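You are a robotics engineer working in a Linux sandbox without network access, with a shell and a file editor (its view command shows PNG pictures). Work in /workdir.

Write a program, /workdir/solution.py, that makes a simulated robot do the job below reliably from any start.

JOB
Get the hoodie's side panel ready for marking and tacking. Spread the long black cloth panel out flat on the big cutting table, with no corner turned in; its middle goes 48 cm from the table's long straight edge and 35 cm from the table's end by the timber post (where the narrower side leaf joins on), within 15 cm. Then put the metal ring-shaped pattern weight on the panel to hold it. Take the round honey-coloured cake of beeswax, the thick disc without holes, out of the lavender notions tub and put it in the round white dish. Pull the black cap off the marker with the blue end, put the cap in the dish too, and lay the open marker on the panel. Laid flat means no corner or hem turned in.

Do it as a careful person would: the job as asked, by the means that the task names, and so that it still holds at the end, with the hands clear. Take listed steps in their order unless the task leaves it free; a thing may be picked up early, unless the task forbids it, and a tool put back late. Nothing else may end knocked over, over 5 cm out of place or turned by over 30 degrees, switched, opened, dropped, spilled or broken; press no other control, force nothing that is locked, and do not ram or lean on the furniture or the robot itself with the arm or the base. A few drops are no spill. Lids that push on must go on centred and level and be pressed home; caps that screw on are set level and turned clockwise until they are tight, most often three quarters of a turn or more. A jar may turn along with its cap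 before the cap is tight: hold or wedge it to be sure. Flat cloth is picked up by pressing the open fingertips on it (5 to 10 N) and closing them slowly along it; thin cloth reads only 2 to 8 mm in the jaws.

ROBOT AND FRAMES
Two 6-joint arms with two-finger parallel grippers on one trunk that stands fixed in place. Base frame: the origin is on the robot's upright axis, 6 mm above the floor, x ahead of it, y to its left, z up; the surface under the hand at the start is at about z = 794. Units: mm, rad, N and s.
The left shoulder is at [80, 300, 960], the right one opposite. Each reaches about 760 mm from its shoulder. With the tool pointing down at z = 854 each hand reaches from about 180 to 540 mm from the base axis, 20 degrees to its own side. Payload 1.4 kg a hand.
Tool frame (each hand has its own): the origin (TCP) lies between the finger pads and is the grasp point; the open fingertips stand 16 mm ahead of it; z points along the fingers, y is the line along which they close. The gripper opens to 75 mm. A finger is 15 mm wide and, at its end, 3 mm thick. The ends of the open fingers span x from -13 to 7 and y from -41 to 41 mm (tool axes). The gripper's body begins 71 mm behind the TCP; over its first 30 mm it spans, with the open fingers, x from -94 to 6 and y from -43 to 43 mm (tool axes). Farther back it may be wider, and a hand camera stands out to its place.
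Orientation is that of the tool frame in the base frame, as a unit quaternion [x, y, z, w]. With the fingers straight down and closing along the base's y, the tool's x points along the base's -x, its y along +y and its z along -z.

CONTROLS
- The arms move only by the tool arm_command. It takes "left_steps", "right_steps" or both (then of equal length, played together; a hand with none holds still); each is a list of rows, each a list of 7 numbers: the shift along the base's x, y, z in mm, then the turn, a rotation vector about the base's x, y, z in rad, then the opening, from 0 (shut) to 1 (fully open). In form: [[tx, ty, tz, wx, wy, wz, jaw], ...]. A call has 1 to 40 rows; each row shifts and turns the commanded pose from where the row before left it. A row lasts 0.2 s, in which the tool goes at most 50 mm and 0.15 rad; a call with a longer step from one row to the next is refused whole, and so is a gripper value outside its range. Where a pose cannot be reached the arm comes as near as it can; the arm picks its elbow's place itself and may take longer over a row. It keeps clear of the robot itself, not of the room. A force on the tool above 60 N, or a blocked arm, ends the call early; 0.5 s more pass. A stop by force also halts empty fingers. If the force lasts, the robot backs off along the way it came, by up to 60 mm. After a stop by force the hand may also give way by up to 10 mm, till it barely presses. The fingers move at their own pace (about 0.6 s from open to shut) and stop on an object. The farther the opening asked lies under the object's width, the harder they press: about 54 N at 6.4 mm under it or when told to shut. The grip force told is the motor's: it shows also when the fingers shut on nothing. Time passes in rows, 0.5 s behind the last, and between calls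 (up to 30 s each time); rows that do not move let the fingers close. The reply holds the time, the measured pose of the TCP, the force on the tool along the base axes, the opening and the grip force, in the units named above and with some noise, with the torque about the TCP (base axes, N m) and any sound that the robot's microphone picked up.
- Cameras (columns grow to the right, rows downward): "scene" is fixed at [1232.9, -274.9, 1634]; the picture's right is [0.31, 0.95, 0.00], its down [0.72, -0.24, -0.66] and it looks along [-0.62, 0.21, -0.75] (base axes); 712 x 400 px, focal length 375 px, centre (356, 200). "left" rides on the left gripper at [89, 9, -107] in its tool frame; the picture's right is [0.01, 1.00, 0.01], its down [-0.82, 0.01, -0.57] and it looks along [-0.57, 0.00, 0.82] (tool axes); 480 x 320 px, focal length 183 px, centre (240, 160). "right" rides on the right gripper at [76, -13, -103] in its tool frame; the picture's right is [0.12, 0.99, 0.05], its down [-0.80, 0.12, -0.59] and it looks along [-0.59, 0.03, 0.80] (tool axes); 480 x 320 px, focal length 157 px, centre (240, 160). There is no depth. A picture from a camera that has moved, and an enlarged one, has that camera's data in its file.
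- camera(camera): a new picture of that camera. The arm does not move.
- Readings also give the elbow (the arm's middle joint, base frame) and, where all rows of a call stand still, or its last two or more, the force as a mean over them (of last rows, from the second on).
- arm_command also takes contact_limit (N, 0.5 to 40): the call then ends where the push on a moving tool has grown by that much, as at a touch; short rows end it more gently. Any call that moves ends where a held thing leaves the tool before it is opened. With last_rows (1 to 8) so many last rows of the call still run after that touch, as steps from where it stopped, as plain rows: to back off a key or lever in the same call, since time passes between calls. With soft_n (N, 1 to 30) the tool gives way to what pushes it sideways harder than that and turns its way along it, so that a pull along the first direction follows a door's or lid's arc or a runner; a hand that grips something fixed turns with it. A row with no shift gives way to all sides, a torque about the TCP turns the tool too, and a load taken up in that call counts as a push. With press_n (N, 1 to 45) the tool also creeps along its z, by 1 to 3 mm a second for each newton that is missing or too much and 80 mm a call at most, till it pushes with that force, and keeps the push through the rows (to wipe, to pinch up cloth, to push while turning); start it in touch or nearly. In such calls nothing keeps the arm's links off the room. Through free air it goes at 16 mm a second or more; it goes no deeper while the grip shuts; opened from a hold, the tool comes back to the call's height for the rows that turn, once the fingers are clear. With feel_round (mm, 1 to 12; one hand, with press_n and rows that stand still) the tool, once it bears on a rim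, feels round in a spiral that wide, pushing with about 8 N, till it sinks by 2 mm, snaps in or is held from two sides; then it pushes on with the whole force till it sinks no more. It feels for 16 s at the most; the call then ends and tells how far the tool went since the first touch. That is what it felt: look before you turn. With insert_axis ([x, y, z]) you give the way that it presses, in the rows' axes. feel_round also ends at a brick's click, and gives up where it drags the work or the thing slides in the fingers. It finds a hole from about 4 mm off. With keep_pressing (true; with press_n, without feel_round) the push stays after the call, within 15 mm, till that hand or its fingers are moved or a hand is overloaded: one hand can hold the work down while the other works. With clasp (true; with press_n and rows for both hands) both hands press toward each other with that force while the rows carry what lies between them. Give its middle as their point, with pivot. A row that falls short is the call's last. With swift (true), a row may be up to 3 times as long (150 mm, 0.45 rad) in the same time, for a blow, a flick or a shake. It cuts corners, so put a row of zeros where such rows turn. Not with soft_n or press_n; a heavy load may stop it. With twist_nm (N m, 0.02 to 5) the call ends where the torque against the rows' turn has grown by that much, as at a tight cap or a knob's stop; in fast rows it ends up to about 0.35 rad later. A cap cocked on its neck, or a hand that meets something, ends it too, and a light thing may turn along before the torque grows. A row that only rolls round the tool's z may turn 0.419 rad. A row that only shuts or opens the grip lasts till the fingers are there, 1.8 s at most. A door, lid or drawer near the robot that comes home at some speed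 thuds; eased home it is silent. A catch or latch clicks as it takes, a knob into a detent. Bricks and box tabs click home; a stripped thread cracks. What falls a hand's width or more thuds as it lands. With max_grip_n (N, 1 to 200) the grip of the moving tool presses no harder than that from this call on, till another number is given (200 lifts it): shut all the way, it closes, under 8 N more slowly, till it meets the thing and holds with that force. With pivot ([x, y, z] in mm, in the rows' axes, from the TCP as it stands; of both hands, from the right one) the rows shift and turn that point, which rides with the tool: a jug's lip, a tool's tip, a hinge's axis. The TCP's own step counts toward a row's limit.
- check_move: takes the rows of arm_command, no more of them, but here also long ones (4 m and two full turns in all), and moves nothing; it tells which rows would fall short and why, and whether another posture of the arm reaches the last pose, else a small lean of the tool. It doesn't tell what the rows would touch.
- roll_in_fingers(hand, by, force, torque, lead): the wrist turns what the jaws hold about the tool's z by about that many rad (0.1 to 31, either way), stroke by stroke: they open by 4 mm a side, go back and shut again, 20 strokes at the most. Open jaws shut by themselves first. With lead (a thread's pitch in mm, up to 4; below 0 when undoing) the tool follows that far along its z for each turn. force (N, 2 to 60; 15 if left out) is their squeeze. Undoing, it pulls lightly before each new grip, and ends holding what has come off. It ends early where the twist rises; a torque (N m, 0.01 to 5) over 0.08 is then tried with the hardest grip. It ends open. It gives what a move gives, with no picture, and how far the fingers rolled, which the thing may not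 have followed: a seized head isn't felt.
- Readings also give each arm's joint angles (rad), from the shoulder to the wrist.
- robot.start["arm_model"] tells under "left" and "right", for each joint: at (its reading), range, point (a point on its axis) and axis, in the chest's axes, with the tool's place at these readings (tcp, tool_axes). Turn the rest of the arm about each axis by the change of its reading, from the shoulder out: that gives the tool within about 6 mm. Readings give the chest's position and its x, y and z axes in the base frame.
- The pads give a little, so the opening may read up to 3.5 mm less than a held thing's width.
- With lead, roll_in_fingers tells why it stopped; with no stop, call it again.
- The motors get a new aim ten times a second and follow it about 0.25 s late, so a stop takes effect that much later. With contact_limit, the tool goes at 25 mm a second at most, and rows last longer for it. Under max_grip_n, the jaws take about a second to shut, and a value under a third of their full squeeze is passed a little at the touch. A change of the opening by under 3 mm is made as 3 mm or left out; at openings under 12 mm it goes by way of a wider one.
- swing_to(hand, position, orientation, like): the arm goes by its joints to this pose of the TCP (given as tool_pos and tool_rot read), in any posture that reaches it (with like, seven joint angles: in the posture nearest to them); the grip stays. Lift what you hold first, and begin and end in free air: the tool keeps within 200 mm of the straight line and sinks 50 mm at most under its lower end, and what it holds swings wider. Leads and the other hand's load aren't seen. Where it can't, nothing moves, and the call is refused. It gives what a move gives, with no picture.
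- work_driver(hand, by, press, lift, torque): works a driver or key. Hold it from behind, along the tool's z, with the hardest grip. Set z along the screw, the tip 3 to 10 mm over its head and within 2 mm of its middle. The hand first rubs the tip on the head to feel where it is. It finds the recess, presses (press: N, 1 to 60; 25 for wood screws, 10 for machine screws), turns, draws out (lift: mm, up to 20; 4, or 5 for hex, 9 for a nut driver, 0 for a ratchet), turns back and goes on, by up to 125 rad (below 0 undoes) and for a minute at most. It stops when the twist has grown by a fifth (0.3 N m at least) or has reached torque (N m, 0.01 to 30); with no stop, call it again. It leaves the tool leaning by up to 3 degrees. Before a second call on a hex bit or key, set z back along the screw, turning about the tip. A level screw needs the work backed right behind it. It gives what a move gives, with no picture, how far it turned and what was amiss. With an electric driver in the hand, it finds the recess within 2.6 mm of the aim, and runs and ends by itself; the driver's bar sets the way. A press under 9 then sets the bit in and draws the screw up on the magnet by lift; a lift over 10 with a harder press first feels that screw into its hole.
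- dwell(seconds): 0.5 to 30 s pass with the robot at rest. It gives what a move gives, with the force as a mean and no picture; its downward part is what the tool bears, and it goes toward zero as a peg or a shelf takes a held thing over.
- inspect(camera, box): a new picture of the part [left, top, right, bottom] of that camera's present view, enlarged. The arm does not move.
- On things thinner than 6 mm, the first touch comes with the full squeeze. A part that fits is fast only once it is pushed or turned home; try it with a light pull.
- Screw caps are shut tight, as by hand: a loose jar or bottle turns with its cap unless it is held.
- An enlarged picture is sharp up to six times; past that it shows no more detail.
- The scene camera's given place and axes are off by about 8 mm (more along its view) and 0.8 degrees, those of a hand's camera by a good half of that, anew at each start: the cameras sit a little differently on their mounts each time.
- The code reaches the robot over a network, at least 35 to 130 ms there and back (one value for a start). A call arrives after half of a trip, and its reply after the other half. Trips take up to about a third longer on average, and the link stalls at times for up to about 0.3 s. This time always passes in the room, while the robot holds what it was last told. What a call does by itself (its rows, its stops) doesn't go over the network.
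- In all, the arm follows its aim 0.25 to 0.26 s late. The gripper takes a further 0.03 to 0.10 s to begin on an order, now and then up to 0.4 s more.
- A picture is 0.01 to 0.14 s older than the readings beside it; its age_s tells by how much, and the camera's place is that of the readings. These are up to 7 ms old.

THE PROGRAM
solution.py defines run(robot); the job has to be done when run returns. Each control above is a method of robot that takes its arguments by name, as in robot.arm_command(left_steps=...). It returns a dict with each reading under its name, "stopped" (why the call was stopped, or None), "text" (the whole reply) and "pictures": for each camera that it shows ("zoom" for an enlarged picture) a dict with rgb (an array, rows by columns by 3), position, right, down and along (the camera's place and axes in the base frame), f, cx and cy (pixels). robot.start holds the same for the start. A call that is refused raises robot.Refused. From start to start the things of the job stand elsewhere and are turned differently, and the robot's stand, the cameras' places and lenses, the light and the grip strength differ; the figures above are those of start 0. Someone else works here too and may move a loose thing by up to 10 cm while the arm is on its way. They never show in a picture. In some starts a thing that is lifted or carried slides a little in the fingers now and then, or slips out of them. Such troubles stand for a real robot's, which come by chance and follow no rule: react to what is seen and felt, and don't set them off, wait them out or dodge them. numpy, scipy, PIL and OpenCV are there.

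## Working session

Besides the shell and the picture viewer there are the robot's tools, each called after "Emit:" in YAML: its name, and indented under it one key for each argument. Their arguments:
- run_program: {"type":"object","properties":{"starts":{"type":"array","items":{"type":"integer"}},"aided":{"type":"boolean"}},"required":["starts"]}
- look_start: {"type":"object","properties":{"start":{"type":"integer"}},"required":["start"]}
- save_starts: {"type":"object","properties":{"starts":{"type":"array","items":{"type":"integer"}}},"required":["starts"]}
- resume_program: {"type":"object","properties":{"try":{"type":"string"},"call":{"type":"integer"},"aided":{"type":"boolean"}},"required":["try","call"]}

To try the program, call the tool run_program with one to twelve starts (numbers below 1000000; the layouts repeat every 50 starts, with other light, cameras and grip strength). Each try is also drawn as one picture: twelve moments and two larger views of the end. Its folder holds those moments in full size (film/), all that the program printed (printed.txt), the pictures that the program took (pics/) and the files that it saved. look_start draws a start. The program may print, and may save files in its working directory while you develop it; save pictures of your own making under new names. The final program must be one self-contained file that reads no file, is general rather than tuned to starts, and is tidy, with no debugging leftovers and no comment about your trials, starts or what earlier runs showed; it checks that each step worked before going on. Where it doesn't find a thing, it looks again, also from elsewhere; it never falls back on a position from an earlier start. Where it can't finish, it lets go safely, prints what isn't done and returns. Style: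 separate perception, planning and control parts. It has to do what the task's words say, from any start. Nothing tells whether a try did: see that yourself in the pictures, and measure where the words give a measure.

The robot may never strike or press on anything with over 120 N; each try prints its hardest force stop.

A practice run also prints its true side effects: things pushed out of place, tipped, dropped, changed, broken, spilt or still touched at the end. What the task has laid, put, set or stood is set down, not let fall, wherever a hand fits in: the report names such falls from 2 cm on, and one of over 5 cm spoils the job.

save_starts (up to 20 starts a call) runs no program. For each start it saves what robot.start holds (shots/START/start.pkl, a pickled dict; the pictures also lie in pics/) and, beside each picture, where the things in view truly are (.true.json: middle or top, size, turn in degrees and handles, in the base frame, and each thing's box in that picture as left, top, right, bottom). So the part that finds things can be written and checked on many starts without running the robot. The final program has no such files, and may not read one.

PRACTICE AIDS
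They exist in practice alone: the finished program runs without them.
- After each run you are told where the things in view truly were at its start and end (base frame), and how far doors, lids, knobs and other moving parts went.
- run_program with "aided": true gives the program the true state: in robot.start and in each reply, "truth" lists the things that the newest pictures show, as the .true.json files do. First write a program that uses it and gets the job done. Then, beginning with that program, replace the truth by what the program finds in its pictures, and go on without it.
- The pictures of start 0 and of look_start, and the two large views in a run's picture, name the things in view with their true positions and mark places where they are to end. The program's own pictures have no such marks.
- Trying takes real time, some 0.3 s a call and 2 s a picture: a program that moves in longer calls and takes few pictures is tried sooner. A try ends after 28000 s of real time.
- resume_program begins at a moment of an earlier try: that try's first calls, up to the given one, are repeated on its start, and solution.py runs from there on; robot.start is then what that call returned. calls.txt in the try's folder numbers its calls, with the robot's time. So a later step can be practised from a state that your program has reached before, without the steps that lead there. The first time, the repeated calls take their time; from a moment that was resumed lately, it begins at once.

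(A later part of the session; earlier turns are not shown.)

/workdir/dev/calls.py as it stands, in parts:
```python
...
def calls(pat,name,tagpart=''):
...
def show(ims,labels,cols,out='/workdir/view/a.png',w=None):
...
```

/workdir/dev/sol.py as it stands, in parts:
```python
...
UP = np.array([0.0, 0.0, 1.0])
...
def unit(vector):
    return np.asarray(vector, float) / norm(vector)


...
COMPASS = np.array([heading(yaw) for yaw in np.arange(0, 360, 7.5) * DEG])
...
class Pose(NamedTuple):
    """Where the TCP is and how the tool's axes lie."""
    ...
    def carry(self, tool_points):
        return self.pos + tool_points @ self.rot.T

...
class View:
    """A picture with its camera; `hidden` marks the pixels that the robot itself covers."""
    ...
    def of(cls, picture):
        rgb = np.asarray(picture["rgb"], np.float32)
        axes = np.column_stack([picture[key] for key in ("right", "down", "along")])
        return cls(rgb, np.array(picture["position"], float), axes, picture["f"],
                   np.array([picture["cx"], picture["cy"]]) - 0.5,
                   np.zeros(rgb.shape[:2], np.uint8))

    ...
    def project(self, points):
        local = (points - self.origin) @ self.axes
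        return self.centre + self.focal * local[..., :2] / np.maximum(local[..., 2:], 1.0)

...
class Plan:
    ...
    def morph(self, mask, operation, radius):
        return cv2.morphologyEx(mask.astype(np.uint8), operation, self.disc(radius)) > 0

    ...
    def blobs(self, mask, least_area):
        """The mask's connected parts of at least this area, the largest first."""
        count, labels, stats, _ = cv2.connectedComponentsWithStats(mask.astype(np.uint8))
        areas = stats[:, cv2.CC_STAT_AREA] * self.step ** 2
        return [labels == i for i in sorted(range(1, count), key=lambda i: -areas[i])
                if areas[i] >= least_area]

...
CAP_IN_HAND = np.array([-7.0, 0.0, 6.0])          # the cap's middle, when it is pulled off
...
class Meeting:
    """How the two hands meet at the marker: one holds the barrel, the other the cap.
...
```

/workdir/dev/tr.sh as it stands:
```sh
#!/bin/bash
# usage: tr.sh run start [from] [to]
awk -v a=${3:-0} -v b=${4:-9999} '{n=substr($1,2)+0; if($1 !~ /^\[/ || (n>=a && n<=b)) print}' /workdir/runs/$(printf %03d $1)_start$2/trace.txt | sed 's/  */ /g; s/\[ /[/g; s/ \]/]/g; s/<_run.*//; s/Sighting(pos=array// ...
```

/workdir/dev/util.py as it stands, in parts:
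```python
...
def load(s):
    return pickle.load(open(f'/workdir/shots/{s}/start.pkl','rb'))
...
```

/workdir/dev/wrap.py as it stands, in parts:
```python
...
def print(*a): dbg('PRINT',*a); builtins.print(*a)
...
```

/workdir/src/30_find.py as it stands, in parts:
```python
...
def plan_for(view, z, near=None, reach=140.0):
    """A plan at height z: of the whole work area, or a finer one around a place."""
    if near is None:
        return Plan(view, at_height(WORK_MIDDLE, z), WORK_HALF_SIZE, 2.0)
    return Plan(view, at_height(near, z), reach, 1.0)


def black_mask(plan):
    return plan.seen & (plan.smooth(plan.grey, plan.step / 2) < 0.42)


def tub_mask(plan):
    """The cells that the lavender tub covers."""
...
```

Emit:
run_program:
  starts: [101,113,117,129,19,25,10,124]
  aided: true

```text
start 101: the program ran to its end; ended at 313 s after 251 calls; force stops 0; side effects: marker blue lies mostly off the cloth; picture: runs/021_start101/film.png
truly, at the start (base frame, mm): black side panel middle [446.0, -496.0, 795.0], its own corners [[284.0, -420.0, 795.0], [271.0, -531.0, 795.0], [606.0, -565.0, 795.0], [619.0, -454.0, 795.0]], 100% lying open; left end of the cutting table top [710.0, -275.0, 794.0], turned -94.0 degrees; pattern weight middle [270.0, -174.0, 798.0], turned -91.0 degrees; cake of beeswax middle [467.0, -7.0, 806.0], turned -75.0 degrees; sorting dish top [416.0, -164.0, 801.0], turned -101.0 degrees; fabric marker middle [292.0, -359.0, 801.0], turned -86.0 degrees; spool of thread middle [372.0, 177.0, 823.0], turned -96.0 degrees; marker cap middle [237.0, -362.0, 801.0], turned -86.0 degrees; spool of thread middle [439.0, 217.0, 823.0], turned -96.0 degrees; spool of thread middle [422.0, 180.0, 823.0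], turned -96.0 degrees; thread cone middle [388.0, 122.0, 843.0], turned -96.0 degrees; sorting dish middle [416.0, -164.0, 812.0], turned -101.0 degrees; thread cone middle [485.0, 182.0, 843.0], turned -96.0 degrees; spool of thread middle [498.0, 228.0, 823.0], turned -96.0 degrees; spare button middle [329.0, 106.0, 799.0], turned -96.0 degrees; thimble middle [361.0, 76.0, 808.0], turned -96.0 degrees
truly, at the end (base frame, mm): black side panel middle [651.0, -264.0, 795.0], its own corners [[472.0, -265.0, 795.0], [509.0, -371.0, 795.0], [825.0, -257.0, 795.0], [789.0, -151.0, 795.0]], 100% lying open; left end of the cutting table top [710.0, -275.0, 794.0], turned -94.0 degrees; pattern weight middle [621.0, -288.0, 800.0], turned -79.0 degrees; cake of beeswax middle [424.0, -168.0, 809.0], turned -37.0 degrees; sorting dish top [420.0, -156.0, 801.0], turned -100.0 degrees; fabric marker middle [708.0, -504.0, 801.0], turned 141.0 degrees; spool of thread middle [439.0, 217.0, 823.0], turned -96.0 degrees; spool of thread middle [372.0, 177.0, 823.0], turned -96.0 degrees; spool of thread middle [422.0, 180.0, 823.0], turned -96.0 degrees; spool of thread middle [498.0, 228.0, 823.0], turned -96.0 degrees; thread cone middle [485.0, 182.0, 843.0], turned -96.0 degrees; thread cone middle [388.0, 122.0, 843.0], turned -96.0 degrees
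truly, parts that move: top left chest drawer slides from 0 (shut) to 323 (open) mm: 0 at the start, 0 to 0 on the way, 0 at the end
laying the marker on the panel: the marker is out of reach
laying the marker on the panel: the marker is out of reach
laying the marker on the panel: the marker is out of reach
laying the marker on the panel: the marker is out of reach
laying the marker on the panel: the marker is out of reach
Not done: laying the marker on the panel

start 113: the program ran to its end; ended at 279 s after 216 calls; force stops 0; side effects: none; picture: runs/021_start113/film.png
truly, at the start (base frame, mm): black side panel middle [447.0, -431.0, 795.0], its own corners [[280.0, -366.0, 795.0], [275.0, -478.0, 795.0], [612.0, -490.0, 795.0], [617.0, -378.0, 795.0]], 100% lying open; left end of the cutting table top [695.0, -193.0, 793.0], turned -91.0 degrees; pattern weight middle [280.0, -150.0, 797.0], turned 78.0 degrees; cake of beeswax middle [430.0, 62.0, 805.0], turned -72.0 degrees; sorting dish top [400.0, -96.0, 800.0], turned -102.0 degrees; fabric marker middle [301.0, -297.0, 801.0], turned -90.0 degrees; spool of thread middle [324.0, 240.0, 822.0], turned -93.0 degrees; thread cone middle [344.0, 186.0, 842.0], turned -93.0 degrees; spool of thread middle [388.0, 284.0, 822.0], turned -93.0 degrees; spool of thread middle [373.0, 246.0, 822.0], turned -93.0 degrees; thread cone middle [437.0, 252.0, 842.0], turned -93.0 degrees; spool of thread middle [447.0, 298.0, 822.0], turned -93.0 degrees; marker cap middle [246.0, -296.0, 801.0], turned -90.0 degrees; spare button middle [286.0, 167.0, 799.0], turned -93.0 degrees; sorting dish middle [400.0, -96.0, 812.0], turned -102.0 degrees; thimble middle [319.0, 139.0, 808.0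], turned -93.0 degrees
truly, at the end (base frame, mm): black side panel middle [657.0, -227.0, 795.0], its own corners [[483.0, -262.0, 795.0], [539.0, -359.0, 795.0], [826.0, -189.0, 795.0], [771.0, -91.0, 795.0]], 100% lying open; left end of the cutting table top [695.0, -193.0, 793.0], turned -91.0 degrees; pattern weight middle [641.0, -230.0, 800.0], turned 52.0 degrees; cake of beeswax middle [413.0, -99.0, 808.0], turned -47.0 degrees; sorting dish top [410.0, -87.0, 800.0], turned -102.0 degrees; fabric marker middle [560.0, -275.0, 804.0], turned -103.0 degrees; spool of thread middle [388.0, 284.0, 822.0], turned -93.0 degrees; spool of thread middle [324.0, 240.0, 822.0], turned -93.0 degrees; spool of thread middle [373.0, 246.0, 822.0], turned -93.0 degrees; spool of thread middle [447.0, 298.0, 822.0], turned -93.0 degrees; thread cone middle [437.0, 252.0, 842.0], turned -93.0 degrees; thread cone middle [344.0, 186.0, 842.0], turned -93.0 degrees; spare button middle [286.0, 167.0, 799.0], turned -93.0 degrees; reel of ribbon middle [503.0, 275.0, 804.0], turned -93.0 degrees; card of bias binding middle [409.0, 180.0, 803.0], turned -85.0 degrees; thimble middle [319.0, 139.0, 808.0], turned -93.0 degrees

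start 117: the program ran to its end; ended at 295 s after 219 calls; force stops 0; side effects: none; picture: runs/021_start117/film.png
truly, at the start (base frame, mm): black side panel middle [494.0, -554.0, 809.0], its own corners [[327.0, -489.0, 809.0], [322.0, -601.0, 809.0], [659.0, -612.0, 809.0], [664.0, -500.0, 809.0]], 100% lying open; left end of the cutting table top [742.0, -315.0, 807.0], turned -90.0 degrees; pattern weight middle [472.0, -423.0, 811.0], turned -17.0 degrees; cake of beeswax middle [502.0, -71.0, 819.0], turned 122.0 degrees; sorting dish top [443.0, -232.0, 814.0], turned -109.0 degrees; fabric marker middle [333.0, -430.0, 815.0], turned -110.0 degrees; sorting dish middle [443.0, -232.0, 825.0], turned -109.0 degrees; spool of thread middle [471.0, 164.0, 836.0], turned -81.0 degrees; spool of thread middle [416.0, 138.0, 836.0], turned -81.0 degrees; marker cap middle [282.0, -410.0, 815.0], turned -110.0 degrees; thread cone middle [470.0, 116.0, 856.0], turned -81.0 degrees; spool of thread middle [409.0, 97.0, 836.0], turned -81.0 degrees; reel of ribbon middle [530.0, 153.0, 818.0], turned -81.0 degrees; spool of thread middle [362.0, 82.0, 836.0], turned -81.0 degrees; chalk pencil middle [482.0, -103.0, 817.0], turned 101.0 degrees; big purple bead middle [460.0, -88.0, 820.0], turned -81.0 degrees
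truly, at the end (base frame, mm): black side panel middle [690.0, -335.0, 809.0], its own corners [[555.0, -452.0, 809.0], [651.0, -509.0, 809.0], [818.0, -218.0, 809.0], [722.0, -160.0, 809.0]], 100% lying open; left end of the cutting table top [742.0, -315.0, 807.0], turned -90.0 degrees; pattern weight middle [680.0, -325.0, 814.0], turned 8.0 degrees; cake of beeswax middle [456.0, -229.0, 822.0], turned 97.0 degrees; sorting dish top [449.0, -219.0, 814.0], turned -113.0 degrees; fabric marker middle [628.0, -410.0, 817.0], turned 0.0 degrees; spool of thread middle [416.0, 138.0, 836.0], turned -81.0 degrees; spool of thread middle [471.0, 164.0, 836.0], turned -81.0 degrees; spool of thread middle [362.0, 82.0, 836.0], turned -81.0 degrees; spool of thread middle [410.0, 97.0, 836.0], turned -81.0 degrees; thread cone middle [470.0, 116.0, 856.0], turned -81.0 degrees

start 129: the program ran to its end; ended at 289 s after 214 calls; force stops 0; side effects: none; picture: runs/021_start129/film.png
truly, at the start (base frame, mm): black side panel middle [520.0, -388.0, 797.0], its own corners [[350.0, -332.0, 797.0], [350.0, -444.0, 797.0], [687.0, -438.0, 797.0], [687.0, -326.0, 797.0]], 100% lying open; left end of the cutting table top [756.0, -138.0, 796.0], turned -88.0 degrees; pattern weight middle [359.0, -197.0, 800.0], turned -146.0 degrees; cake of beeswax middle [505.0, 115.0, 808.0], turned -178.0 degrees; sorting dish top [462.0, -48.0, 803.0], turned -75.0 degrees; fabric marker middle [356.0, -258.0, 803.0], turned -86.0 degrees; spool of thread middle [339.0, 238.0, 825.0], turned -70.0 degrees; spool of thread middle [381.0, 303.0, 825.0], turned -70.0 degrees; spool of thread middle [382.0, 262.0, 825.0], turned -70.0 degrees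; thread cone middle [378.0, 196.0, 845.0], turned -70.0 degrees; thread cone middle [438.0, 292.0, 845.0], turned -70.0 degrees; spool of thread middle [429.0, 339.0, 825.0], turned -70.0 degrees; spare button middle [332.0, 155.0, 801.0], turned -70.0 degrees; marker cap middle [301.0, -261.0, 803.0], turned -86.0 degrees; card of bias binding middle [441.0, 215.0, 805.0], turned -62.0 degrees; thimble middle [374.0, 143.0, 810.0], turned -70.0 degrees
truly, at the end (base frame, mm): black side panel middle [676.0, -186.0, 797.0], its own corners [[498.0, -175.0, 797.0], [527.0, -283.0, 797.0], [851.0, -188.0, 797.0], [820.0, -81.0, 797.0]], 100% lying open; left end of the cutting table top [756.0, -138.0, 796.0], turned -88.0 degrees; pattern weight middle [676.0, -188.0, 802.0], turned 136.0 degrees; cake of beeswax middle [481.0, -53.0, 811.0], turned -176.0 degrees; sorting dish top [473.0, -44.0, 803.0], turned -71.0 degrees; fabric marker middle [573.0, -218.0, 806.0], turned -36.0 degrees; spool of thread middle [381.0, 303.0, 825.0], turned -70.0 degrees; spool of thread middle [429.0, 339.0, 825.0], turned -70.0 degrees; thread cone middle [438.0, 292.0, 845.0], turned -70.0 degrees; spool of thread middle [382.0, 262.0, 825.0], turned -70.0 degrees; reel of ribbon middle [490.0, 340.0, 807.0], turned -70.0 degrees; thread cone middle [378.0, 196.0, 845.0], turned -70.0 degrees; card of bias binding middle [441.0, 215.0, 805.0], turned -62.0 degrees; reel of ribbon middle [555.0, 327.0, 810.0], turned -70.0 degrees; spare button middle [332.0, 155.0, 801.0], turned -70.0 degrees; card of bias binding middle [519.0, 264.0, 805.0], turned 14.0 degrees
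truly, parts that move: top left chest drawer slides from 0 (shut) to 323 (open) mm: 0 at the start, 0 to 0 on the way, 0 at the end

start 19: the program ran to its end; ended at 269 s after 209 calls; force stops 0; side effects: none; picture: runs/021_start19/film.png
truly, at the start (base frame, mm): black side panel middle [407.0, -540.0, 794.0], its own corners [[248.0, -459.0, 794.0], [231.0, -569.0, 794.0], [565.0, -615.0, 794.0], [582.0, -504.0, 794.0]], 100% lying open; left end of the cutting table top [678.0, -328.0, 793.0], turned -96.0 degrees; pattern weight middle [254.0, -257.0, 796.0], turned 121.0 degrees; cake of beeswax middle [438.0, -50.0, 804.0], turned -131.0 degrees; sorting dish top [389.0, -205.0, 799.0], turned -102.0 degrees; fabric marker middle [258.0, -394.0, 800.0], turned -110.0 degrees; marker cap middle [207.0, -375.0, 800.0], turned -110.0 degrees; spool of thread middle [407.0, 174.0, 821.0], turned -95.0 degrees; spool of thread middle [341.0, 133.0, 821.0], turned -95.0 degrees; spool of thread middle [390.0, 136.0, 821.0], turned -95.0 degrees; sorting dish middle [389.0, -205.0, 811.0], turned -102.0 degrees; spool of thread middle [466.0, 185.0, 821.0], turned -95.0 degrees; thread cone middle [454.0, 139.0, 841.0], turned -95.0 degrees; thread cone middle [358.0, 78.0, 841.0], turned -95.0 degrees; spare button middle [299.0, 62.0, 798.0], turned -95.0 degrees; reel of ribbon middle [521.0, 160.0, 803.0], turned -95.0 degrees
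truly, at the end (base frame, mm): black side panel middle [625.0, -347.0, 794.0], its own corners [[446.0, -353.0, 794.0], [486.0, -458.0, 794.0], [799.0, -335.0, 794.0], [759.0, -230.0, 794.0]], 100% lying open; left end of the cutting table top [678.0, -328.0, 793.0], turned -96.0 degrees; pattern weight middle [616.0, -333.0, 799.0], turned 53.0 degrees; cake of beeswax middle [400.0, -214.0, 807.0], turned -137.0 degrees; sorting dish top [403.0, -202.0, 799.0], turned -103.0 degrees; fabric marker middle [550.0, -372.0, 803.0], turned -96.0 degrees; spool of thread middle [408.0, 174.0, 821.0], turned -95.0 degrees; spool of thread middle [343.0, 133.0, 821.0], turned -95.0 degrees; spool of thread middle [468.0, 186.0, 821.0], turned -95.0 degrees; spool of thread middle [392.0, 137.0, 821.0], turned -95.0 degrees; thread cone middle [456.0, 140.0, 841.0], turned -95.0 degrees; thread cone middle [360.0, 78.0, 841.0], turned -95.0 degrees

start 25: the program ran to its end; ended at 276 s after 183 calls; force stops 0; side effects: pattern weight lies mostly off the cloth; marker blue lies mostly off the cloth; picture: runs/021_start25/film.png
truly, at the start (base frame, mm): black side panel middle [548.0, -392.0, 802.0], its own corners [[374.0, -347.0, 802.0], [382.0, -459.0, 802.0], [718.0, -430.0, 802.0], [710.0, -318.0, 802.0]], 100% lying open; left end of the cutting table top [765.0, -125.0, 800.0], turned -84.0 degrees; pattern weight middle [340.0, -221.0, 804.0], turned 111.0 degrees; cake of beeswax middle [494.0, 101.0, 812.0], turned 36.0 degrees; sorting dish top [482.0, -69.0, 807.0], turned -90.0 degrees; fabric marker middle [370.0, -280.0, 808.0], turned -89.0 degrees; thread cone middle [437.0, 282.0, 849.0], turned -73.0 degrees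; spool of thread middle [381.0, 296.0, 829.0], turned -73.0 degrees; spool of thread middle [431.0, 330.0, 829.0], turned -73.0 degrees; spool of thread middle [380.0, 255.0, 829.0], turned -73.0 degrees; spool of thread middle [335.0, 234.0, 829.0], turned -73.0 degrees; marker cap middle [316.0, -279.0, 808.0], turned -89.0 degrees; thread cone middle [371.0, 189.0, 849.0], turned -73.0 degrees; reel of ribbon middle [492.0, 327.0, 811.0], turned -73.0 degrees; card of bias binding middle [435.0, 205.0, 810.0], turned -65.0 degrees; notions tub middle [475.0, 208.0, 826.0], turned -73.0 degrees
truly, at the end (base frame, mm): black side panel middle [548.0, -392.0, 802.0], its own corners [[374.0, -347.0, 802.0], [382.0, -459.0, 802.0], [718.0, -430.0, 802.0], [710.0, -318.0, 802.0]], 100% lying open; left end of the cutting table top [765.0, -125.0, 800.0], turned -84.0 degrees; pattern weight middle [340.0, -221.0, 804.0], turned 111.0 degrees; cake of beeswax middle [494.0, 101.0, 812.0], turned 36.0 degrees; sorting dish top [482.0, -69.0, 807.0], turned -90.0 degrees; fabric marker middle [370.0, -280.0, 808.0], turned -89.0 degrees; spool of thread middle [381.0, 296.0, 829.0], turned -73.0 degrees; spool of thread middle [431.0, 330.0, 829.0], turned -73.0 degrees; spool of thread middle [380.0, 255.0, 829.0], turned -73.0 degrees; thread cone middle [437.0, 282.0, 849.0], turned -73.0 degrees; spool of thread middle [335.0, 234.0, 829.0], turned -73.0 degrees; reel of ribbon middle [492.0, 327.0, 811.0], turned -73.0 degrees; thread cone middle [371.0, 189.0, 849.0], turned -73.0 degrees; card of bias binding middle [435.0, 205.0, 810.0], turned -65.0 degrees; spare button middle [323.0, 152.0, 806.0], turned -73.0 degrees; reel of ribbon middle [556.0, 310.0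, 814.0], turned -73.0 degrees
truly, parts that move: top left chest drawer slides from 0 (shut) to 323 (open) mm: 0 at the start, 0 to 0 on the way, 0 at the end
measuring out the panel's place: the right hand does not see the panel
measuring out the panel's place: the right hand does not see the panel
measuring out the panel's place: the right hand does not see the panel
measuring out the panel's place: the right hand does not see the panel
measuring out the panel's place: the right hand does not see the panel
Not done: spreading the panel, weighting the panel, putting the beeswax in the dish, pulling the cap off, putting the cap in the dish, laying the marker on the panel

start 10: the program ran to its end; ended at 271 s after 216 calls; force stops 0; side effects: none; picture: runs/021_start10/film.png
truly, at the start (base frame, mm): black side panel middle [530.0, -507.0, 804.0], its own corners [[363.0, -442.0, 804.0], [358.0, -553.0, 804.0], [695.0, -566.0, 804.0], [700.0, -454.0, 804.0]], 100% lying open; left end of the cutting table top [779.0, -269.0, 803.0], turned -91.0 degrees; pattern weight middle [530.0, -287.0, 807.0], turned 158.0 degrees; cake of beeswax middle [523.0, -5.0, 815.0], turned -91.0 degrees; sorting dish top [489.0, -162.0, 810.0], turned -81.0 degrees; fabric marker middle [374.0, -384.0, 810.0], turned -102.0 degrees; spool of thread middle [446.0, 208.0, 832.0], turned -84.0 degrees; marker cap middle [321.0, -371.0, 810.0], turned -102.0 degrees; spool of thread middle [502.0, 231.0, 832.0], turned -84.0 degrees; spool of thread middle [438.0, 167.0, 832.0], turned -84.0 degrees; spool of thread middle [390.0, 154.0, 832.0], turned -84.0 degrees; thread cone middle [499.0, 183.0, 852.0], turned -84.0 degrees; sorting dish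 middle [489.0, -162.0, 821.0], turned -81.0 degrees; reel of ribbon middle [561.0, 217.0, 814.0], turned -84.0 degrees; thread cone middle [418.0, 104.0, 852.0], turned -84.0 degrees; card of bias binding middle [484.0, 108.0, 812.0], turned -76.0 degrees
truly, at the end (base frame, mm): black side panel middle [666.0, -323.0, 804.0], its own corners [[501.0, -392.0, 804.0], [575.0, -476.0, 804.0], [824.0, -251.0, 804.0], [749.0, -167.0, 804.0]], 100% lying open; left end of the cutting table top [779.0, -269.0, 803.0], turned -91.0 degrees; pattern weight middle [652.0, -327.0, 809.0], turned 104.0 degrees; cake of beeswax middle [498.0, -169.0, 818.0], turned -113.0 degrees; sorting dish top [493.0, -158.0, 810.0], turned -84.0 degrees; fabric marker middle [574.0, -393.0, 813.0], turned -12.0 degrees; spool of thread middle [446.0, 208.0, 832.0], turned -84.0 degrees; spool of thread middle [502.0, 231.0, 832.0], turned -84.0 degrees; spool of thread middle [390.0, 154.0, 832.0], turned -84.0 degrees; spool of thread middle [438.0, 167.0, 832.0], turned -84.0 degrees; thread cone middle [499.0, 183.0, 852.0], turned -84.0 degrees; thread cone middle [418.0, 104.0, 852.0], turned -84.0 degrees; reel of ribbon middle [561.0, 218.0, 814.0], turned -84.0 degrees

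start 124: the program ran to its end; ended at 282 s after 217 calls; force stops 0; side effects: none; picture: runs/021_start124/film.png
truly, at the start (base frame, mm): black side panel middle [553.0, -351.0, 805.0], its own corners [[379.0, -307.0, 805.0], [388.0, -419.0, 805.0], [724.0, -389.0, 805.0], [715.0, -277.0, 805.0]], 100% lying open; left end of the cutting table top [770.0, -84.0, 803.0], turned -83.0 degrees; pattern weight middle [494.0, -192.0, 807.0], turned -96.0 degrees; cake of beeswax middle [485.0, 116.0, 815.0], turned -78.0 degrees; sorting dish top [484.0, -23.0, 810.0], turned -102.0 degrees; fabric marker middle [390.0, -233.0, 811.0], turned -84.0 degrees; spool of thread middle [368.0, 288.0, 832.0], turned -89.0 degrees; thread cone middle [391.0, 235.0, 852.0], turned -89.0 degrees; marker cap middle [336.0, -238.0, 811.0], turned -84.0 degrees; spare button middle [334.0, 212.0, 809.0], turned -89.0 degrees; spool of thread middle [417.0, 296.0, 832.0], turned -89.0 degrees; spool of thread middle [430.0, 335.0, 832.0], turned -89.0 degrees; thimble middle [370.0, 187.0, 817.0], turned -89.0 degrees; spare button middle [340.0, 179.0, 808.0], turned -59.0 degrees; thread cone middle [480.0, 306.0, 852.0], turned -89.0 degrees; card of bias binding middle [457.0, 233.0, 812.0], turned -81.0 degrees
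truly, at the end (base frame, mm): black side panel middle [648.0, -105.0, 805.0], its own corners [[520.0, -229.0, 805.0], [619.0, -281.0, 805.0], [768.0, 20.0, 805.0], [668.0, 71.0, 805.0]], 100% lying open; left end of the cutting table top [770.0, -84.0, 803.0], turned -83.0 degrees; pattern weight middle [650.0, -114.0, 810.0], turned -102.0 degrees; cake of beeswax middle [495.0, -29.0, 818.0], turned -68.0 degrees; sorting dish top [485.0, -23.0, 810.0], turned -102.0 degrees; fabric marker middle [603.0, -195.0, 813.0], turned 8.0 degrees; spool of thread middle [368.0, 288.0, 832.0], turned -89.0 degrees; spool of thread middle [430.0, 335.0, 832.0], turned -89.0 degrees; spool of thread middle [417.0, 296.0, 832.0], turned -89.0 degrees; spool of thread middle [487.0, 353.0, 832.0], turned -89.0 degrees; thread cone middle [391.0, 235.0, 852.0], turned -89.0 degrees; thread cone middle [480.0, 306.0, 852.0], turned -89.0 degrees; spare button middle [334.0, 212.0, 809.0], turned -89.0 degrees; thimble middle [370.0, 187.0, 817.0], turned -89.0 degrees; spare button middle [340.0, 179.0, 808.0], turned -59.0 degrees; card of bias binding middle [457.0, 233.0, 812.0], turned -81.0 degrees
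```

```bash
cd /workdir && sed -i "s/'| held',f(r'held cap 0(\\\\.\\\\d\\\\d)'),/'| held',max(re.findall(r'held cap 0(\\\\.\\\\d+)',tr),default=''),/" dev/sum.py; python3 dev/sum.py 21; python3 dev/inhand.py 21; dev/tr.sh 21 25 0 24
```

```text
10 miss 125/ 172 172 125 124 | calNone 4 | rim .45 .46 .47 .46 .47 .46 .29 .43 | held .63 | pull 14 | dish 6 24 11 24 | None  | heard pop | 183:dish8@line/touch_down
19 miss 56/ 62 62 62 62 | calNone 0 | rim .43 .41 .33 .42 .41 .47 .47 .47 .32 .32 .40 | held .85 | pull 28 | dish 6 11 14 9 | None  | heard pop | 51:weight47@hand_view/weight_panel 52:weight24@travel/take
25 miss 344/  | calNone 1 | rim  | held  | pull  | dish  | None panel panel panel panel panel panel panel panel panel panel panel panel panel panel panel panel panel panel panel panel panel panel panel panel panel panel panel panel panel panel panel panel panel panel panel panel panel panel panel panel panel panel panel panel panel panel panel panel panel panel panel panel panel panel | heard  | 
101 miss 60/ 104 104 60 57 57 67 67 | calNone 1 | rim .45 .43 .44 .44 .45 .47 .46 .30 .34 .37 | held .98 | pull 14 | dish 11 12 14 11 | None marker | heard pop | 187:dish8@open_to/put_in_dish 215:marker130@line/touch_down 216:marker152@line/touch_down
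113 miss 51/ 91 91 50 49 | calNone 0 | rim .43 .43 .50 .44 .47 .35 .38 | held .89 | pull 21 | dish 9 12 13 11 | None  | heard pop | 187:dish9@open_to/put_in_dish
117 miss 56/ 108 108 56 51 | calNone 0 | rim .48 .43 .44 .45 .48 .36 .32 | held .74 | pull 25 | dish 8 22 12 8 | None  | heard pop | 149:dish7@travel/pull_cap
124 miss 124/ 159 159 116 115 | calNone 0 | rim .40 .37 .37 .44 .48 .35 .38 | held .85 | pull 14 | dish 8 10 13 10 | None  | heard pop | 
129 miss 93/ 139 139 92 90 | calNone 0 | rim .49 .47 .43 .45 .43 .39 .45 | held .86 | pull 14 | dish 4 26 11 26 | None  | heard pop | 
10 153grip/take[37,8,3,]-20 156trav/pull_[27,1,14,]-16 178trav/park[40,16,6,]None
101 153grip/take[36,1,4,]-20 156trav/pull_[33,-8,19,]-17 178trav/park[41,9,5,]None
113 151grip/take[36,3,3,]-20
117 146grip/take[34,0,2,]-20 149trav/pull_[35,1,16,]1 172line/move[35,1,7,]-11
124 150grip/take[36,-4,2,]-20
129 148grip/take[34,-1,1,]-20 153trav/grip_[36,4,-7,]-21 173trav/park[31,2,2,]None
19 140grip/take[24,-5,1,]-19 143trav/pull_[32,-3,-3,]-21 167ramp/pull_[27,5,-10,]None 169trav/park[25,-6,0,]None 186trav/put_o[19,2,8,]None
25
[1] t=1 l n=3 [395.5 301.6 954.1] lag [-2.1 -0.3 -5.9] [0. 0.9 -0.] o 75.0 line<get_ready<attempt
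[2] t=2 r n=3 [393.7 -300.8 953.4] lag [-2.6 0.2 -6.6] [-0.1 0.8 0.] o 75.0 line<get_ready<attempt
[3] t=5 l n=12 [250.8 480.3 999.6] lag [0.8 0.3 -0.4] [-0.1 0.5 0.] o 75.0 travel<park<first_seen<see_furniture<get_ready<att
[4] t=9 r n=16 [171. -602.2 998.7] lag [1. -2.2 -1.3] [0.3 0.4 -0.3] o 75.0 travel<park<first_seen<see_furniture<get_ready<att
[5] find_tub [471.3 221.6 846.]
[7] find_panel None
[8] t=14 r n=20 [488.5 -171.4 960.9] lag [-1.5 -1.4 1.9] [0.3 0.1 0.2] o 75.0 travel<lookouts<first_seen<see_panel<get_ready<att
[9] find_panel None
[10] t=17 r n=10 [333. -109.2 957.7] lag [3. 0.8 -1.3] [-0. 0.2 0.2] o 75.0 travel<lookouts<first_seen<see_panel<get_ready<att
[11] find_panel None
[12] t=20 r n=11 [262.1 -199.3 959.7] lag [2.1 0.7 0.7] [-0.2 -0.2 0.5] o 75.0 travel<lookouts<first_seen<see_panel<get_ready<att
[13] find_panel None
[14] t=25 r n=24 [167.4 -599. 1000.4] lag [-2.6 1. 0.4] [-0.2 0.2 -0.1] o 75.0 travel<park<lookouts<first_seen<see_panel<get_read
[15] t=30 l n=19 [327.6 90.4 962.1] lag [-2.4 0.4 3.1] [-0.2 -0. -0.2] o 75.0 travel<lookouts<first_seen<see_panel<get_ready<att
[16] find_panel None
[17] t=34 l n=19 [252.6 482.3 999.9] lag [2.6 2.3 -0.1] [0.3 0.3 -0.] o 75.0 travel<park<lookouts<first_seen<see_panel<get_read
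[18] t=38 r n=16 [498.1 -327.8 961.5] lag [-1.9 2.2 2.5] [0.2 -0.1 0.4] o 75.0 travel<lookouts<first_seen<see_panel<get_ready<att
[19] find_panel None
[20] t=41 r n=12 [312.6 -300.2 958.] lag [2.6 -0.2 -1.] [0.1 -0.1 0.] o 75.0 travel<lookouts<first_seen<see_panel<get_ready<att
[21] find_panel None
[22] t=45 r n=16 [169.8 -598.4 999.5] lag [-0.2 1.6 -0.5] [-0.2 0.1 -0.1] o 75.0 travel<park<lookouts<first_seen<see_panel<get_read
[23] t=48 l n=13 [330.1 250.8 963.1] lag [0.1 0.8 4.1] [-0.6 -0.6 -0.] o 75.0 travel<lookouts<first_seen<see_panel<get_ready<att
[24] find_panel (array([845.5, -435.6, 795.]), 22, 163, 13224)
```

```bash
cd /workdir && grep -n "lay_marker" runs/021_start101/trace.txt | head -1; dev/tr.sh 21 101 180 235 | grep -v "find_dish\|rim" | tail -42
```

```text
210:[193] t=263 r n=16 [ 568.  -280.2  852.7] lag [ 1.6 -3.2  4.7] [-0.2 -0.5 -0.7] F [-14.2  -1.   -1.8] T [ 0.2 -0.5 -0.3] o 13.8 travel<put_on_panel<lay_marker<attempt
[201] t=269 r n=1 [565.8 -277.6 817.1] lag [0.7 -1.4 10.4] [-0.1 -1.2 -0.2] o 14.1 line<ease<set_down<put_on_panel<lay_marker<attempt
[202] t=270 r n=1 [565.5 -277.5 817.5] lag [0.4 -1.3 10.8] [-0. -0.9 -0.2] o 24.0 open_to<set_down<put_on_panel<lay_marker<attempt
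[203] t=272 r n=4 [564.1 -278.5 823.4] lag [-1.4 -1. -2.1] [-0. 0.3 0.] o 24.0 lift_off<set_down<put_on_panel<lay_marker<attempt
[204] t=273 r n=4 [567.8 -278.3 872.3] lag [0.9 -1.8 7.7] [0. -0.8 -0.2] o 24.0 line<move<lift_off<set_down<put_on_panel<lay_marke
[205] t=278 r n=21 [172.6 -600.1 999.6] lag [2.6 -0.1 -0.4] [0.3 0.3 0.2] o 24.0 travel<park<lying<is_on_panel<attempt
[206] find_marker ([558.6, -280.7, 806.2]), axis=array([-0.4, -0.9, 0.]), up=None, capped=np.False_)
[207] find_panel (array([654.4, -280.3, 795.2]), 17, 332, 35476)
[207] on panel marker [-20.5 -35.7 -50.9 -40.1 -21.4 -1.1 19.7]
[208] find_panel (array([654.4, -280.3, 795.2]), 17, 332, 35484)
[208] flat 9.710597222389726 0.9849006328411236 miss 57.79543078456615 goal [707.8 -302.3 794.]
[209] find_panel (array([654.4, -280.4, 795.2]), 17, 332, 35476)
[209] flat 9.730370821707234 0.9846785833240813 miss 57.79183826505714 goal [707.8 -302.3 794.]
[210] t=283 r n=19 [533.7 -349.8 871.8] lag [1.9 -1.9 10.1] [-0.1 -1. 0.2] o 66.0 travel<drag<spread_panel<attempt
[211] match_panel (array([654.4, -280.4, 795.2]), 17, 332, 35476)
[212] t=284 r n=3 [531. -347.9 842.3] lag [1.2 -1.9 6.7] [-0.2 -0.7 0.1] o 66.0 line<move<touch_down<drag<spread_panel<attempt
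[213] t=286 r n=2 [534. -348. 836.3] lag [3.4 -2.1 9.4] [-0.2 -0.9 -0.] o 66.0 line<move<touch_down<drag<spread_panel<attempt
[214] t=286 r n=1 [534.2 -348.4 833.6] lag [5.2 -2.5 11.7] [-0.2 -1.5 -0.1] o 66.0 line<sink<touch_down<drag<spread_panel<attempt
[215] t=287 r n=1 [529.9 -347.3 824.6] lag [2.6 -1.8 7.7] [-0.2 -0.7 -0.1] o 66.0 line<sink<touch_down<drag<spread_panel<attempt
[216] t=288 r n=1 [533.3 -348.6 824.3] lag [4.7 -2.7 12.4] [-0.2 -1.3 -0.3] o 66.0 line<sink<touch_down<drag<spread_panel<attempt
[217] t=288 r n=1 [536.5 -348.3 823.9] lag [9. -2.9 17.] [-0.3 -2.5 -0.3] o 66.0 line<sink<touch_down<drag<spread_panel<attempt
[218] t=290 r n=5 [533.2 -348.8 822.2] lag [34.5 -4.3 30.5] [-0.6 -8.5 -0.5] o 66.0 push<drag<spread_panel<attempt
[219] t=292 r n=8 [518.8 -361. 821.6] lag [38.5 4.8 31.5] [0.8 -8.9 0.] o 66.3 push<drag<spread_panel<attempt
[220] t=294 r n=7 [517.5 -359.2 825.4] lag [-1.3 1.8 -4.2] [0.5 0.4 0.] o 66.0 lift_off<drag<spread_panel<attempt
[221] t=296 r n=4 [517.5 -360.9 865.6] lag [-2.6 1.9 -5.2] [0.4 0.8 -0.] o 66.0 line<move<lift_off<drag<spread_panel<attempt
[222] t=300 r n=18 [167.4 -600.6 998.2] lag [-2.6 -0.6 -1.8] [0.4 0.8 -0.3] o 66.0 travel<park<first_seen<see_panel<drag<spread_panel
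[223] find_panel (array([642.8, -282.9, 808.5]), 20, 336, 35952)
[223] flat 1.2626551566906983 0.9978905295880981 miss 67.85330379662742 goal [707.8 -302.3 794.]
[224] find_panel (array([642.8, -282.9, 808.5]), 20, 336, 35948)
[224] flat 1.2598921815052222 0.997779504829577 miss 67.86687540522763 goal [707.8 -302.3 794.]
[225] find_ring ([613.3, -306.8, 815.5]), axis=None, up=None, capped=False)
[226] find_panel (array([642.8, -282.9, 808.5]), 20, 336, 35940)
[226] on panel ring weight [-47.3]
[227] find_wax ([418.2, -189.6, 827.5]), axis=None, up=None, capped=False)
[228] in dish beeswax 14.7063053939159
[229] find_cap ([410.9, -164.8, 815.5]), axis=array([-1. , 0.3, 0.]), up=None, capped=False)
[230] in dish cap 11.610021730520938
[231] find_marker None
[232] find_marker ([667.6, -556.6, 819.5]), axis=array([0.6, 0.8, 0.]), up=None, capped=np.False_)
[233] find_panel (array([642.8, -282.9, 808.5]), 20, 336, 35944)
[233] on panel marker [210.4 199.4 188.3 177.2 166.1 155. 144.]
[234] find_marker ([667.6, -556.7, 819.5]), axis=array([0.6, 0.8, 0.]), up=None, capped=np.False_)
[234] PRINT laying the marker on the panel: the marker is out of reach
```

```bash
cd /workdir && cat > /tmp/a.py <<'E'
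import sys; sys.path.insert(0,'dev')
from calls import *
ims=[];ls=[]
for l,v,a,T,e in list(calls('021_start25','find_panel'))[:1]+[c for c in calls('021_start101','find_panel') if c[0].endswith(':207')]:
    p=plan_for(v,a[0]+1); black = p.morph(black_mask(p) & ~tub_mask(p), cv2.MORPH_OPEN, 4); m=p.morph(black,cv2.MORPH_CLOSE,13)
    print([ndimage.binary_fill_holes(b).sum()*4 for b in p.blobs(m,5000)])
    im=p.rgb*200; im[p.morph(m,cv2.MORPH_GRADIENT,2)]=(255,0,0); ims.append(im[::-1,::-1]); ls.append(l)
show(ims,ls,2)
E
python3 /tmp/a.py
```

```text
[np.int64(183952), np.int64(44512), np.int64(36648), np.int64(15920), np.int64(8304)]
[np.int64(149400), np.int64(35476), np.int64(10084), np.int64(6716)]
```

View /workdir/view/a.png

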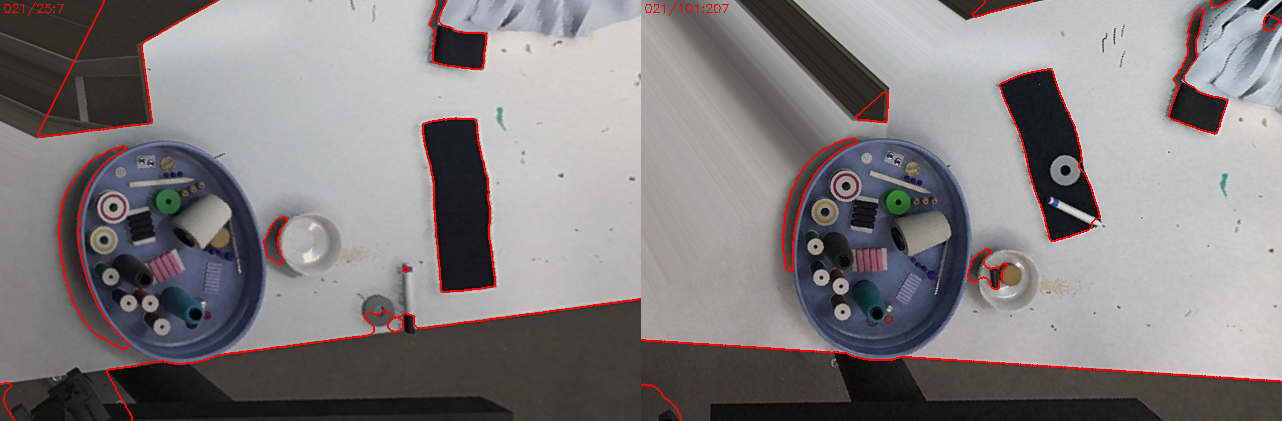

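```bash
cd /workdir && grep -H "on panel" runs/021*/trace.txt runs/01[78]*/trace.txt | sed 's/runs.//; s/.trace.txt:[^ ]* on panel//; s/  */ /g' | awk '!s[$1 $2]++' | paste - - | cut -c1-150; dev/tr.sh 21 10 178 190; dev/tr.sh 21 117 146 150
```

```text
021_start10 ring weight [-53.2]	021_start10 marker [-15.1 -27.3 -39.5 -51.7 -39.8 -22.5 -5.3]
021_start101 ring weight [-47.9]	021_start101 marker [-20.5 -35.7 -50.9 -40.1 -21.4 -1.1 19.7]
021_start113 ring weight [-53.4]	021_start113 marker [-24.7 -39.6 -54.5 -46.2 -31.3 -16.4 -1.5]
021_start117 ring weight [-45.8]	021_start117 marker [-13.8 -24.2 -34.7 -45.1 -55.6 -39.8 -21.3]
021_start124 ring weight [-54.8]	021_start124 marker [-23.3 -35.1 -46.8 -58.1 -44.2 -30.2 -16.3]
021_start129 ring weight [-56.]	021_start129 marker [-25.3 -40.2 -55.1 -48.3 -31.6 -14.8 1.9]
021_start19 ring weight [-41.7]	021_start19 marker [-36.2 -45.9 -55.6 -51.8 -42. -32.3 -22.6]
017_start10 ring weight [80.]	017_start10 marker [-25. -34.9 -44.9 -54.8 -51.6 -33. -14.4]
017_start22 ring weight [-58.2]	017_start22 marker [-34.3 -42.4 -48.2 -53.7 -59.2 -48.8 -28.9]
017_start24 ring weight [-51.4]	017_start24 marker [-33.6 -42. -50.5 -58.9 -51.8 -40.9 -27.2]
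017_start3 ring weight [-61.4]	017_start3 marker [-15.9 -28.7 -41.4 -50.8 -33.9 -17. -0.1]
018_start10 ring weight [82.5]	018_start10 marker [-19.1 -29.4 -39.7 -49.9 -43.4 -25.7 -7.2]
018_start101 ring weight [228.4]	018_start113 ring weight [-53.3]
018_start113 marker [-23.2 -34.6 -45.9 -57.3 -48.5 -31.5 -13.7]	018_start117 ring weight [-57.5]
018_start117 marker [-27.7 -38.3 -48.9 -59.3 -48.7 -38.1 -25.8]	018_start125 ring weight [-43.1]
018_start125 marker [ -2.1 -15.8 -29.6 -43.3 -42.6 -26.5 -10.4]	018_start129 ring weight [-55.9]
018_start129 marker [-20.4 -31. -41.6 -52.2 -42.6 -24.3 -6. ]	018_start131 ring weight [-57.9]
018_start131 marker [-20.5 -37.4 -54.3 -52.6 -37.5 -22.2 -5.3]	018_start135 ring weight [-59.9]
018_start135 marker [-31.8 -40.2 -48.7 -57.1 -55.9 -46. -34.8]	
[178] t=229 r n=20 [471.2 -537.3 852.7] lag [1.2 2.7 4.1] [-0.1 -0.6 -0.2] o 14.1 travel<park<move_cap<attempt
[179] find_dish ([503.9, -164.6, 839.6]), axis=None, up=None, capped=False)
[180] t=233 l n=17 [483.9 -139.7 896.8] lag [0.1 0.3 6.1] [-0.7 0. -0.] o 15.0 travel<put_in_dish<move_cap<attempt
[181] rim 0.43708798208753646 [-7.1 -7.1 4.9] [1.9 -0.4]
[182] t=236 l n=4 [478.4 -147.2 855.7] lag [1.8 0.1 9.2] [-0.5 0.1 -0.4] o 15.0 line<move<touch_down<set_down<put_in_dish<move_cap
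[183] t=237 l n=3 [482.5 -152.4 846.] lag [7.7 -5.3 14.5] [-1.9 -1.7 -0.1] o 15.0 line<move<touch_down<set_down<put_in_dish<move_cap
[184] t=238 l n=2 [481.9 -152.2 845.2] lag [11.2 -8.9 18.7] [-2.9 -2.8 0.5] o 15.0 line<sink<touch_down<set_down<put_in_dish<move_cap
[185] t=239 l n=2 [477.6 -147.4 838.] lag [10.5 -7.7 16.5] [-2.7 -2.8 0.8] o 15.0 line<sink<touch_down<set_down<put_in_dish<move_cap
[186] t=239 l n=1 [476.4 -146.7 837.8] lag [10. -7.3 21.3] [-2.7 -3. 0.9] o 15.0 line<sink<touch_down<set_down<put_in_dish<move_cap
[187] t=240 l n=1 [477. -147.7 839.3] lag [10.4 -8.1 27.8] [-3.1 -3.3 1.2] o 15.0 line<sink<touch_down<set_down<put_in_dish<move_cap
[188] t=241 l n=1 [477.2 -147.1 839.9] lag [10.6 -7.5 22.4] [-2.9 -3.2 1.2] o 15.0 line<ease<set_down<put_in_dish<move_cap<attempt
[189] t=242 l n=1 [477.3 -146.5 841.2] lag [10.7 -6.9 23.7] [-2.6 -3.1 1.1] o 24.9 open_to<set_down<put_in_dish<move_cap<attempt
[190] t=243 l n=5 [477.2 -144.8 844.3] lag [-0.1 1.7 -4.9] [0.3 0. -0.] o 25.2 lift_off<set_down<put_in_dish<move_cap<attempt
[146] t=199 r n=4 [363.4 -444.3 823.4] lag [2.5 0. 7.9] [-0.4 -0.7 0.1] o 13.5 grip<take<fetch<pull_cap<attempt
[147] t=200 r n=3 [360.5 -441.7 826.1] lag [-2.9 2.6 -5.3] [0.2 0.7 0.] o 13.5 lift_off<take<fetch<pull_cap<attempt
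[148] t=201 r n=2 [363.7 -443.6 849.1] lag [-2.6 3.3 -4.6] [0.2 0.8 0.] o 13.5 line<move<lift_off<take<fetch<pull_cap<attempt
[149] t=206 r n=18 [461.3 -229.5 919.9] lag [0.8 0.6 3.3] [-0.8 -0.6 -0.4] o 13.8 travel<pull_cap<attempt
[150] t=206 r n=1 [459.1 -228.6 913.9] lag [-0.5 2.1 0.6] [-0.6 -0.1 -0.2] o 13.8 line<move<settle<pull_cap<attempt
```

```bash
cd /workdir && cat > dev/t_shot.py <<'E'
from calls import *
import re
ims=[];ls=[]
for d in sorted(glob.glob('/workdir/runs/'+sys.argv[1])):
    L=pickle.load(open(d+'/log.pkl','rb'))
    sh=re.findall(r'find_camera_shift \[(.*)\]',open(d+'/trace.txt').read()); sh=np.array(sh[0].split(),float)
    P=lambda r,h='left':Pose(np.array(r[h+'_tool_pos']),Rotation.from_quat(r[h+'_tool_rot']).as_matrix())
    S=[(P(L[i-1][1]),View.of(r['pictures']['left'])) for i,(tag,r) in enumerate(L) if tag.startswith('DEVSHOT')][:4]
    for p,v in S:
        v.origin+=p.rot@sh; c=S[2][0].carry(CAP_IN_HAND)
        im=cv2.resize(255*(v.rgb/v.rgb.max())**0.6,None,fx=2,fy=2,interpolation=cv2.INTER_CUBIC)
        ac=unit(np.cross(Meeting.to_tip,UP)); rim=8*COMPASS[::4,:2]@[ac,np.cross(Meeting.to_tip,ac)]
        for q in (v.project(c+rim+19*Meeting.to_tip)*2+.5).round().astype(int): cv2.circle(im,tuple(q),0,(0,255,0),-1)
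        im=cv2.copyMakeBorder(im,200,200,200,200,0); u,w=(v.project(c)*2+200).astype(int); ims.append(im[w-80:w+80,u-80:u+80]); ls.append(d.split('start')[1])
show(ims,ls,8)
E
cd dev && python3 t_shot.py '021*'
```

```text
(no output)
```

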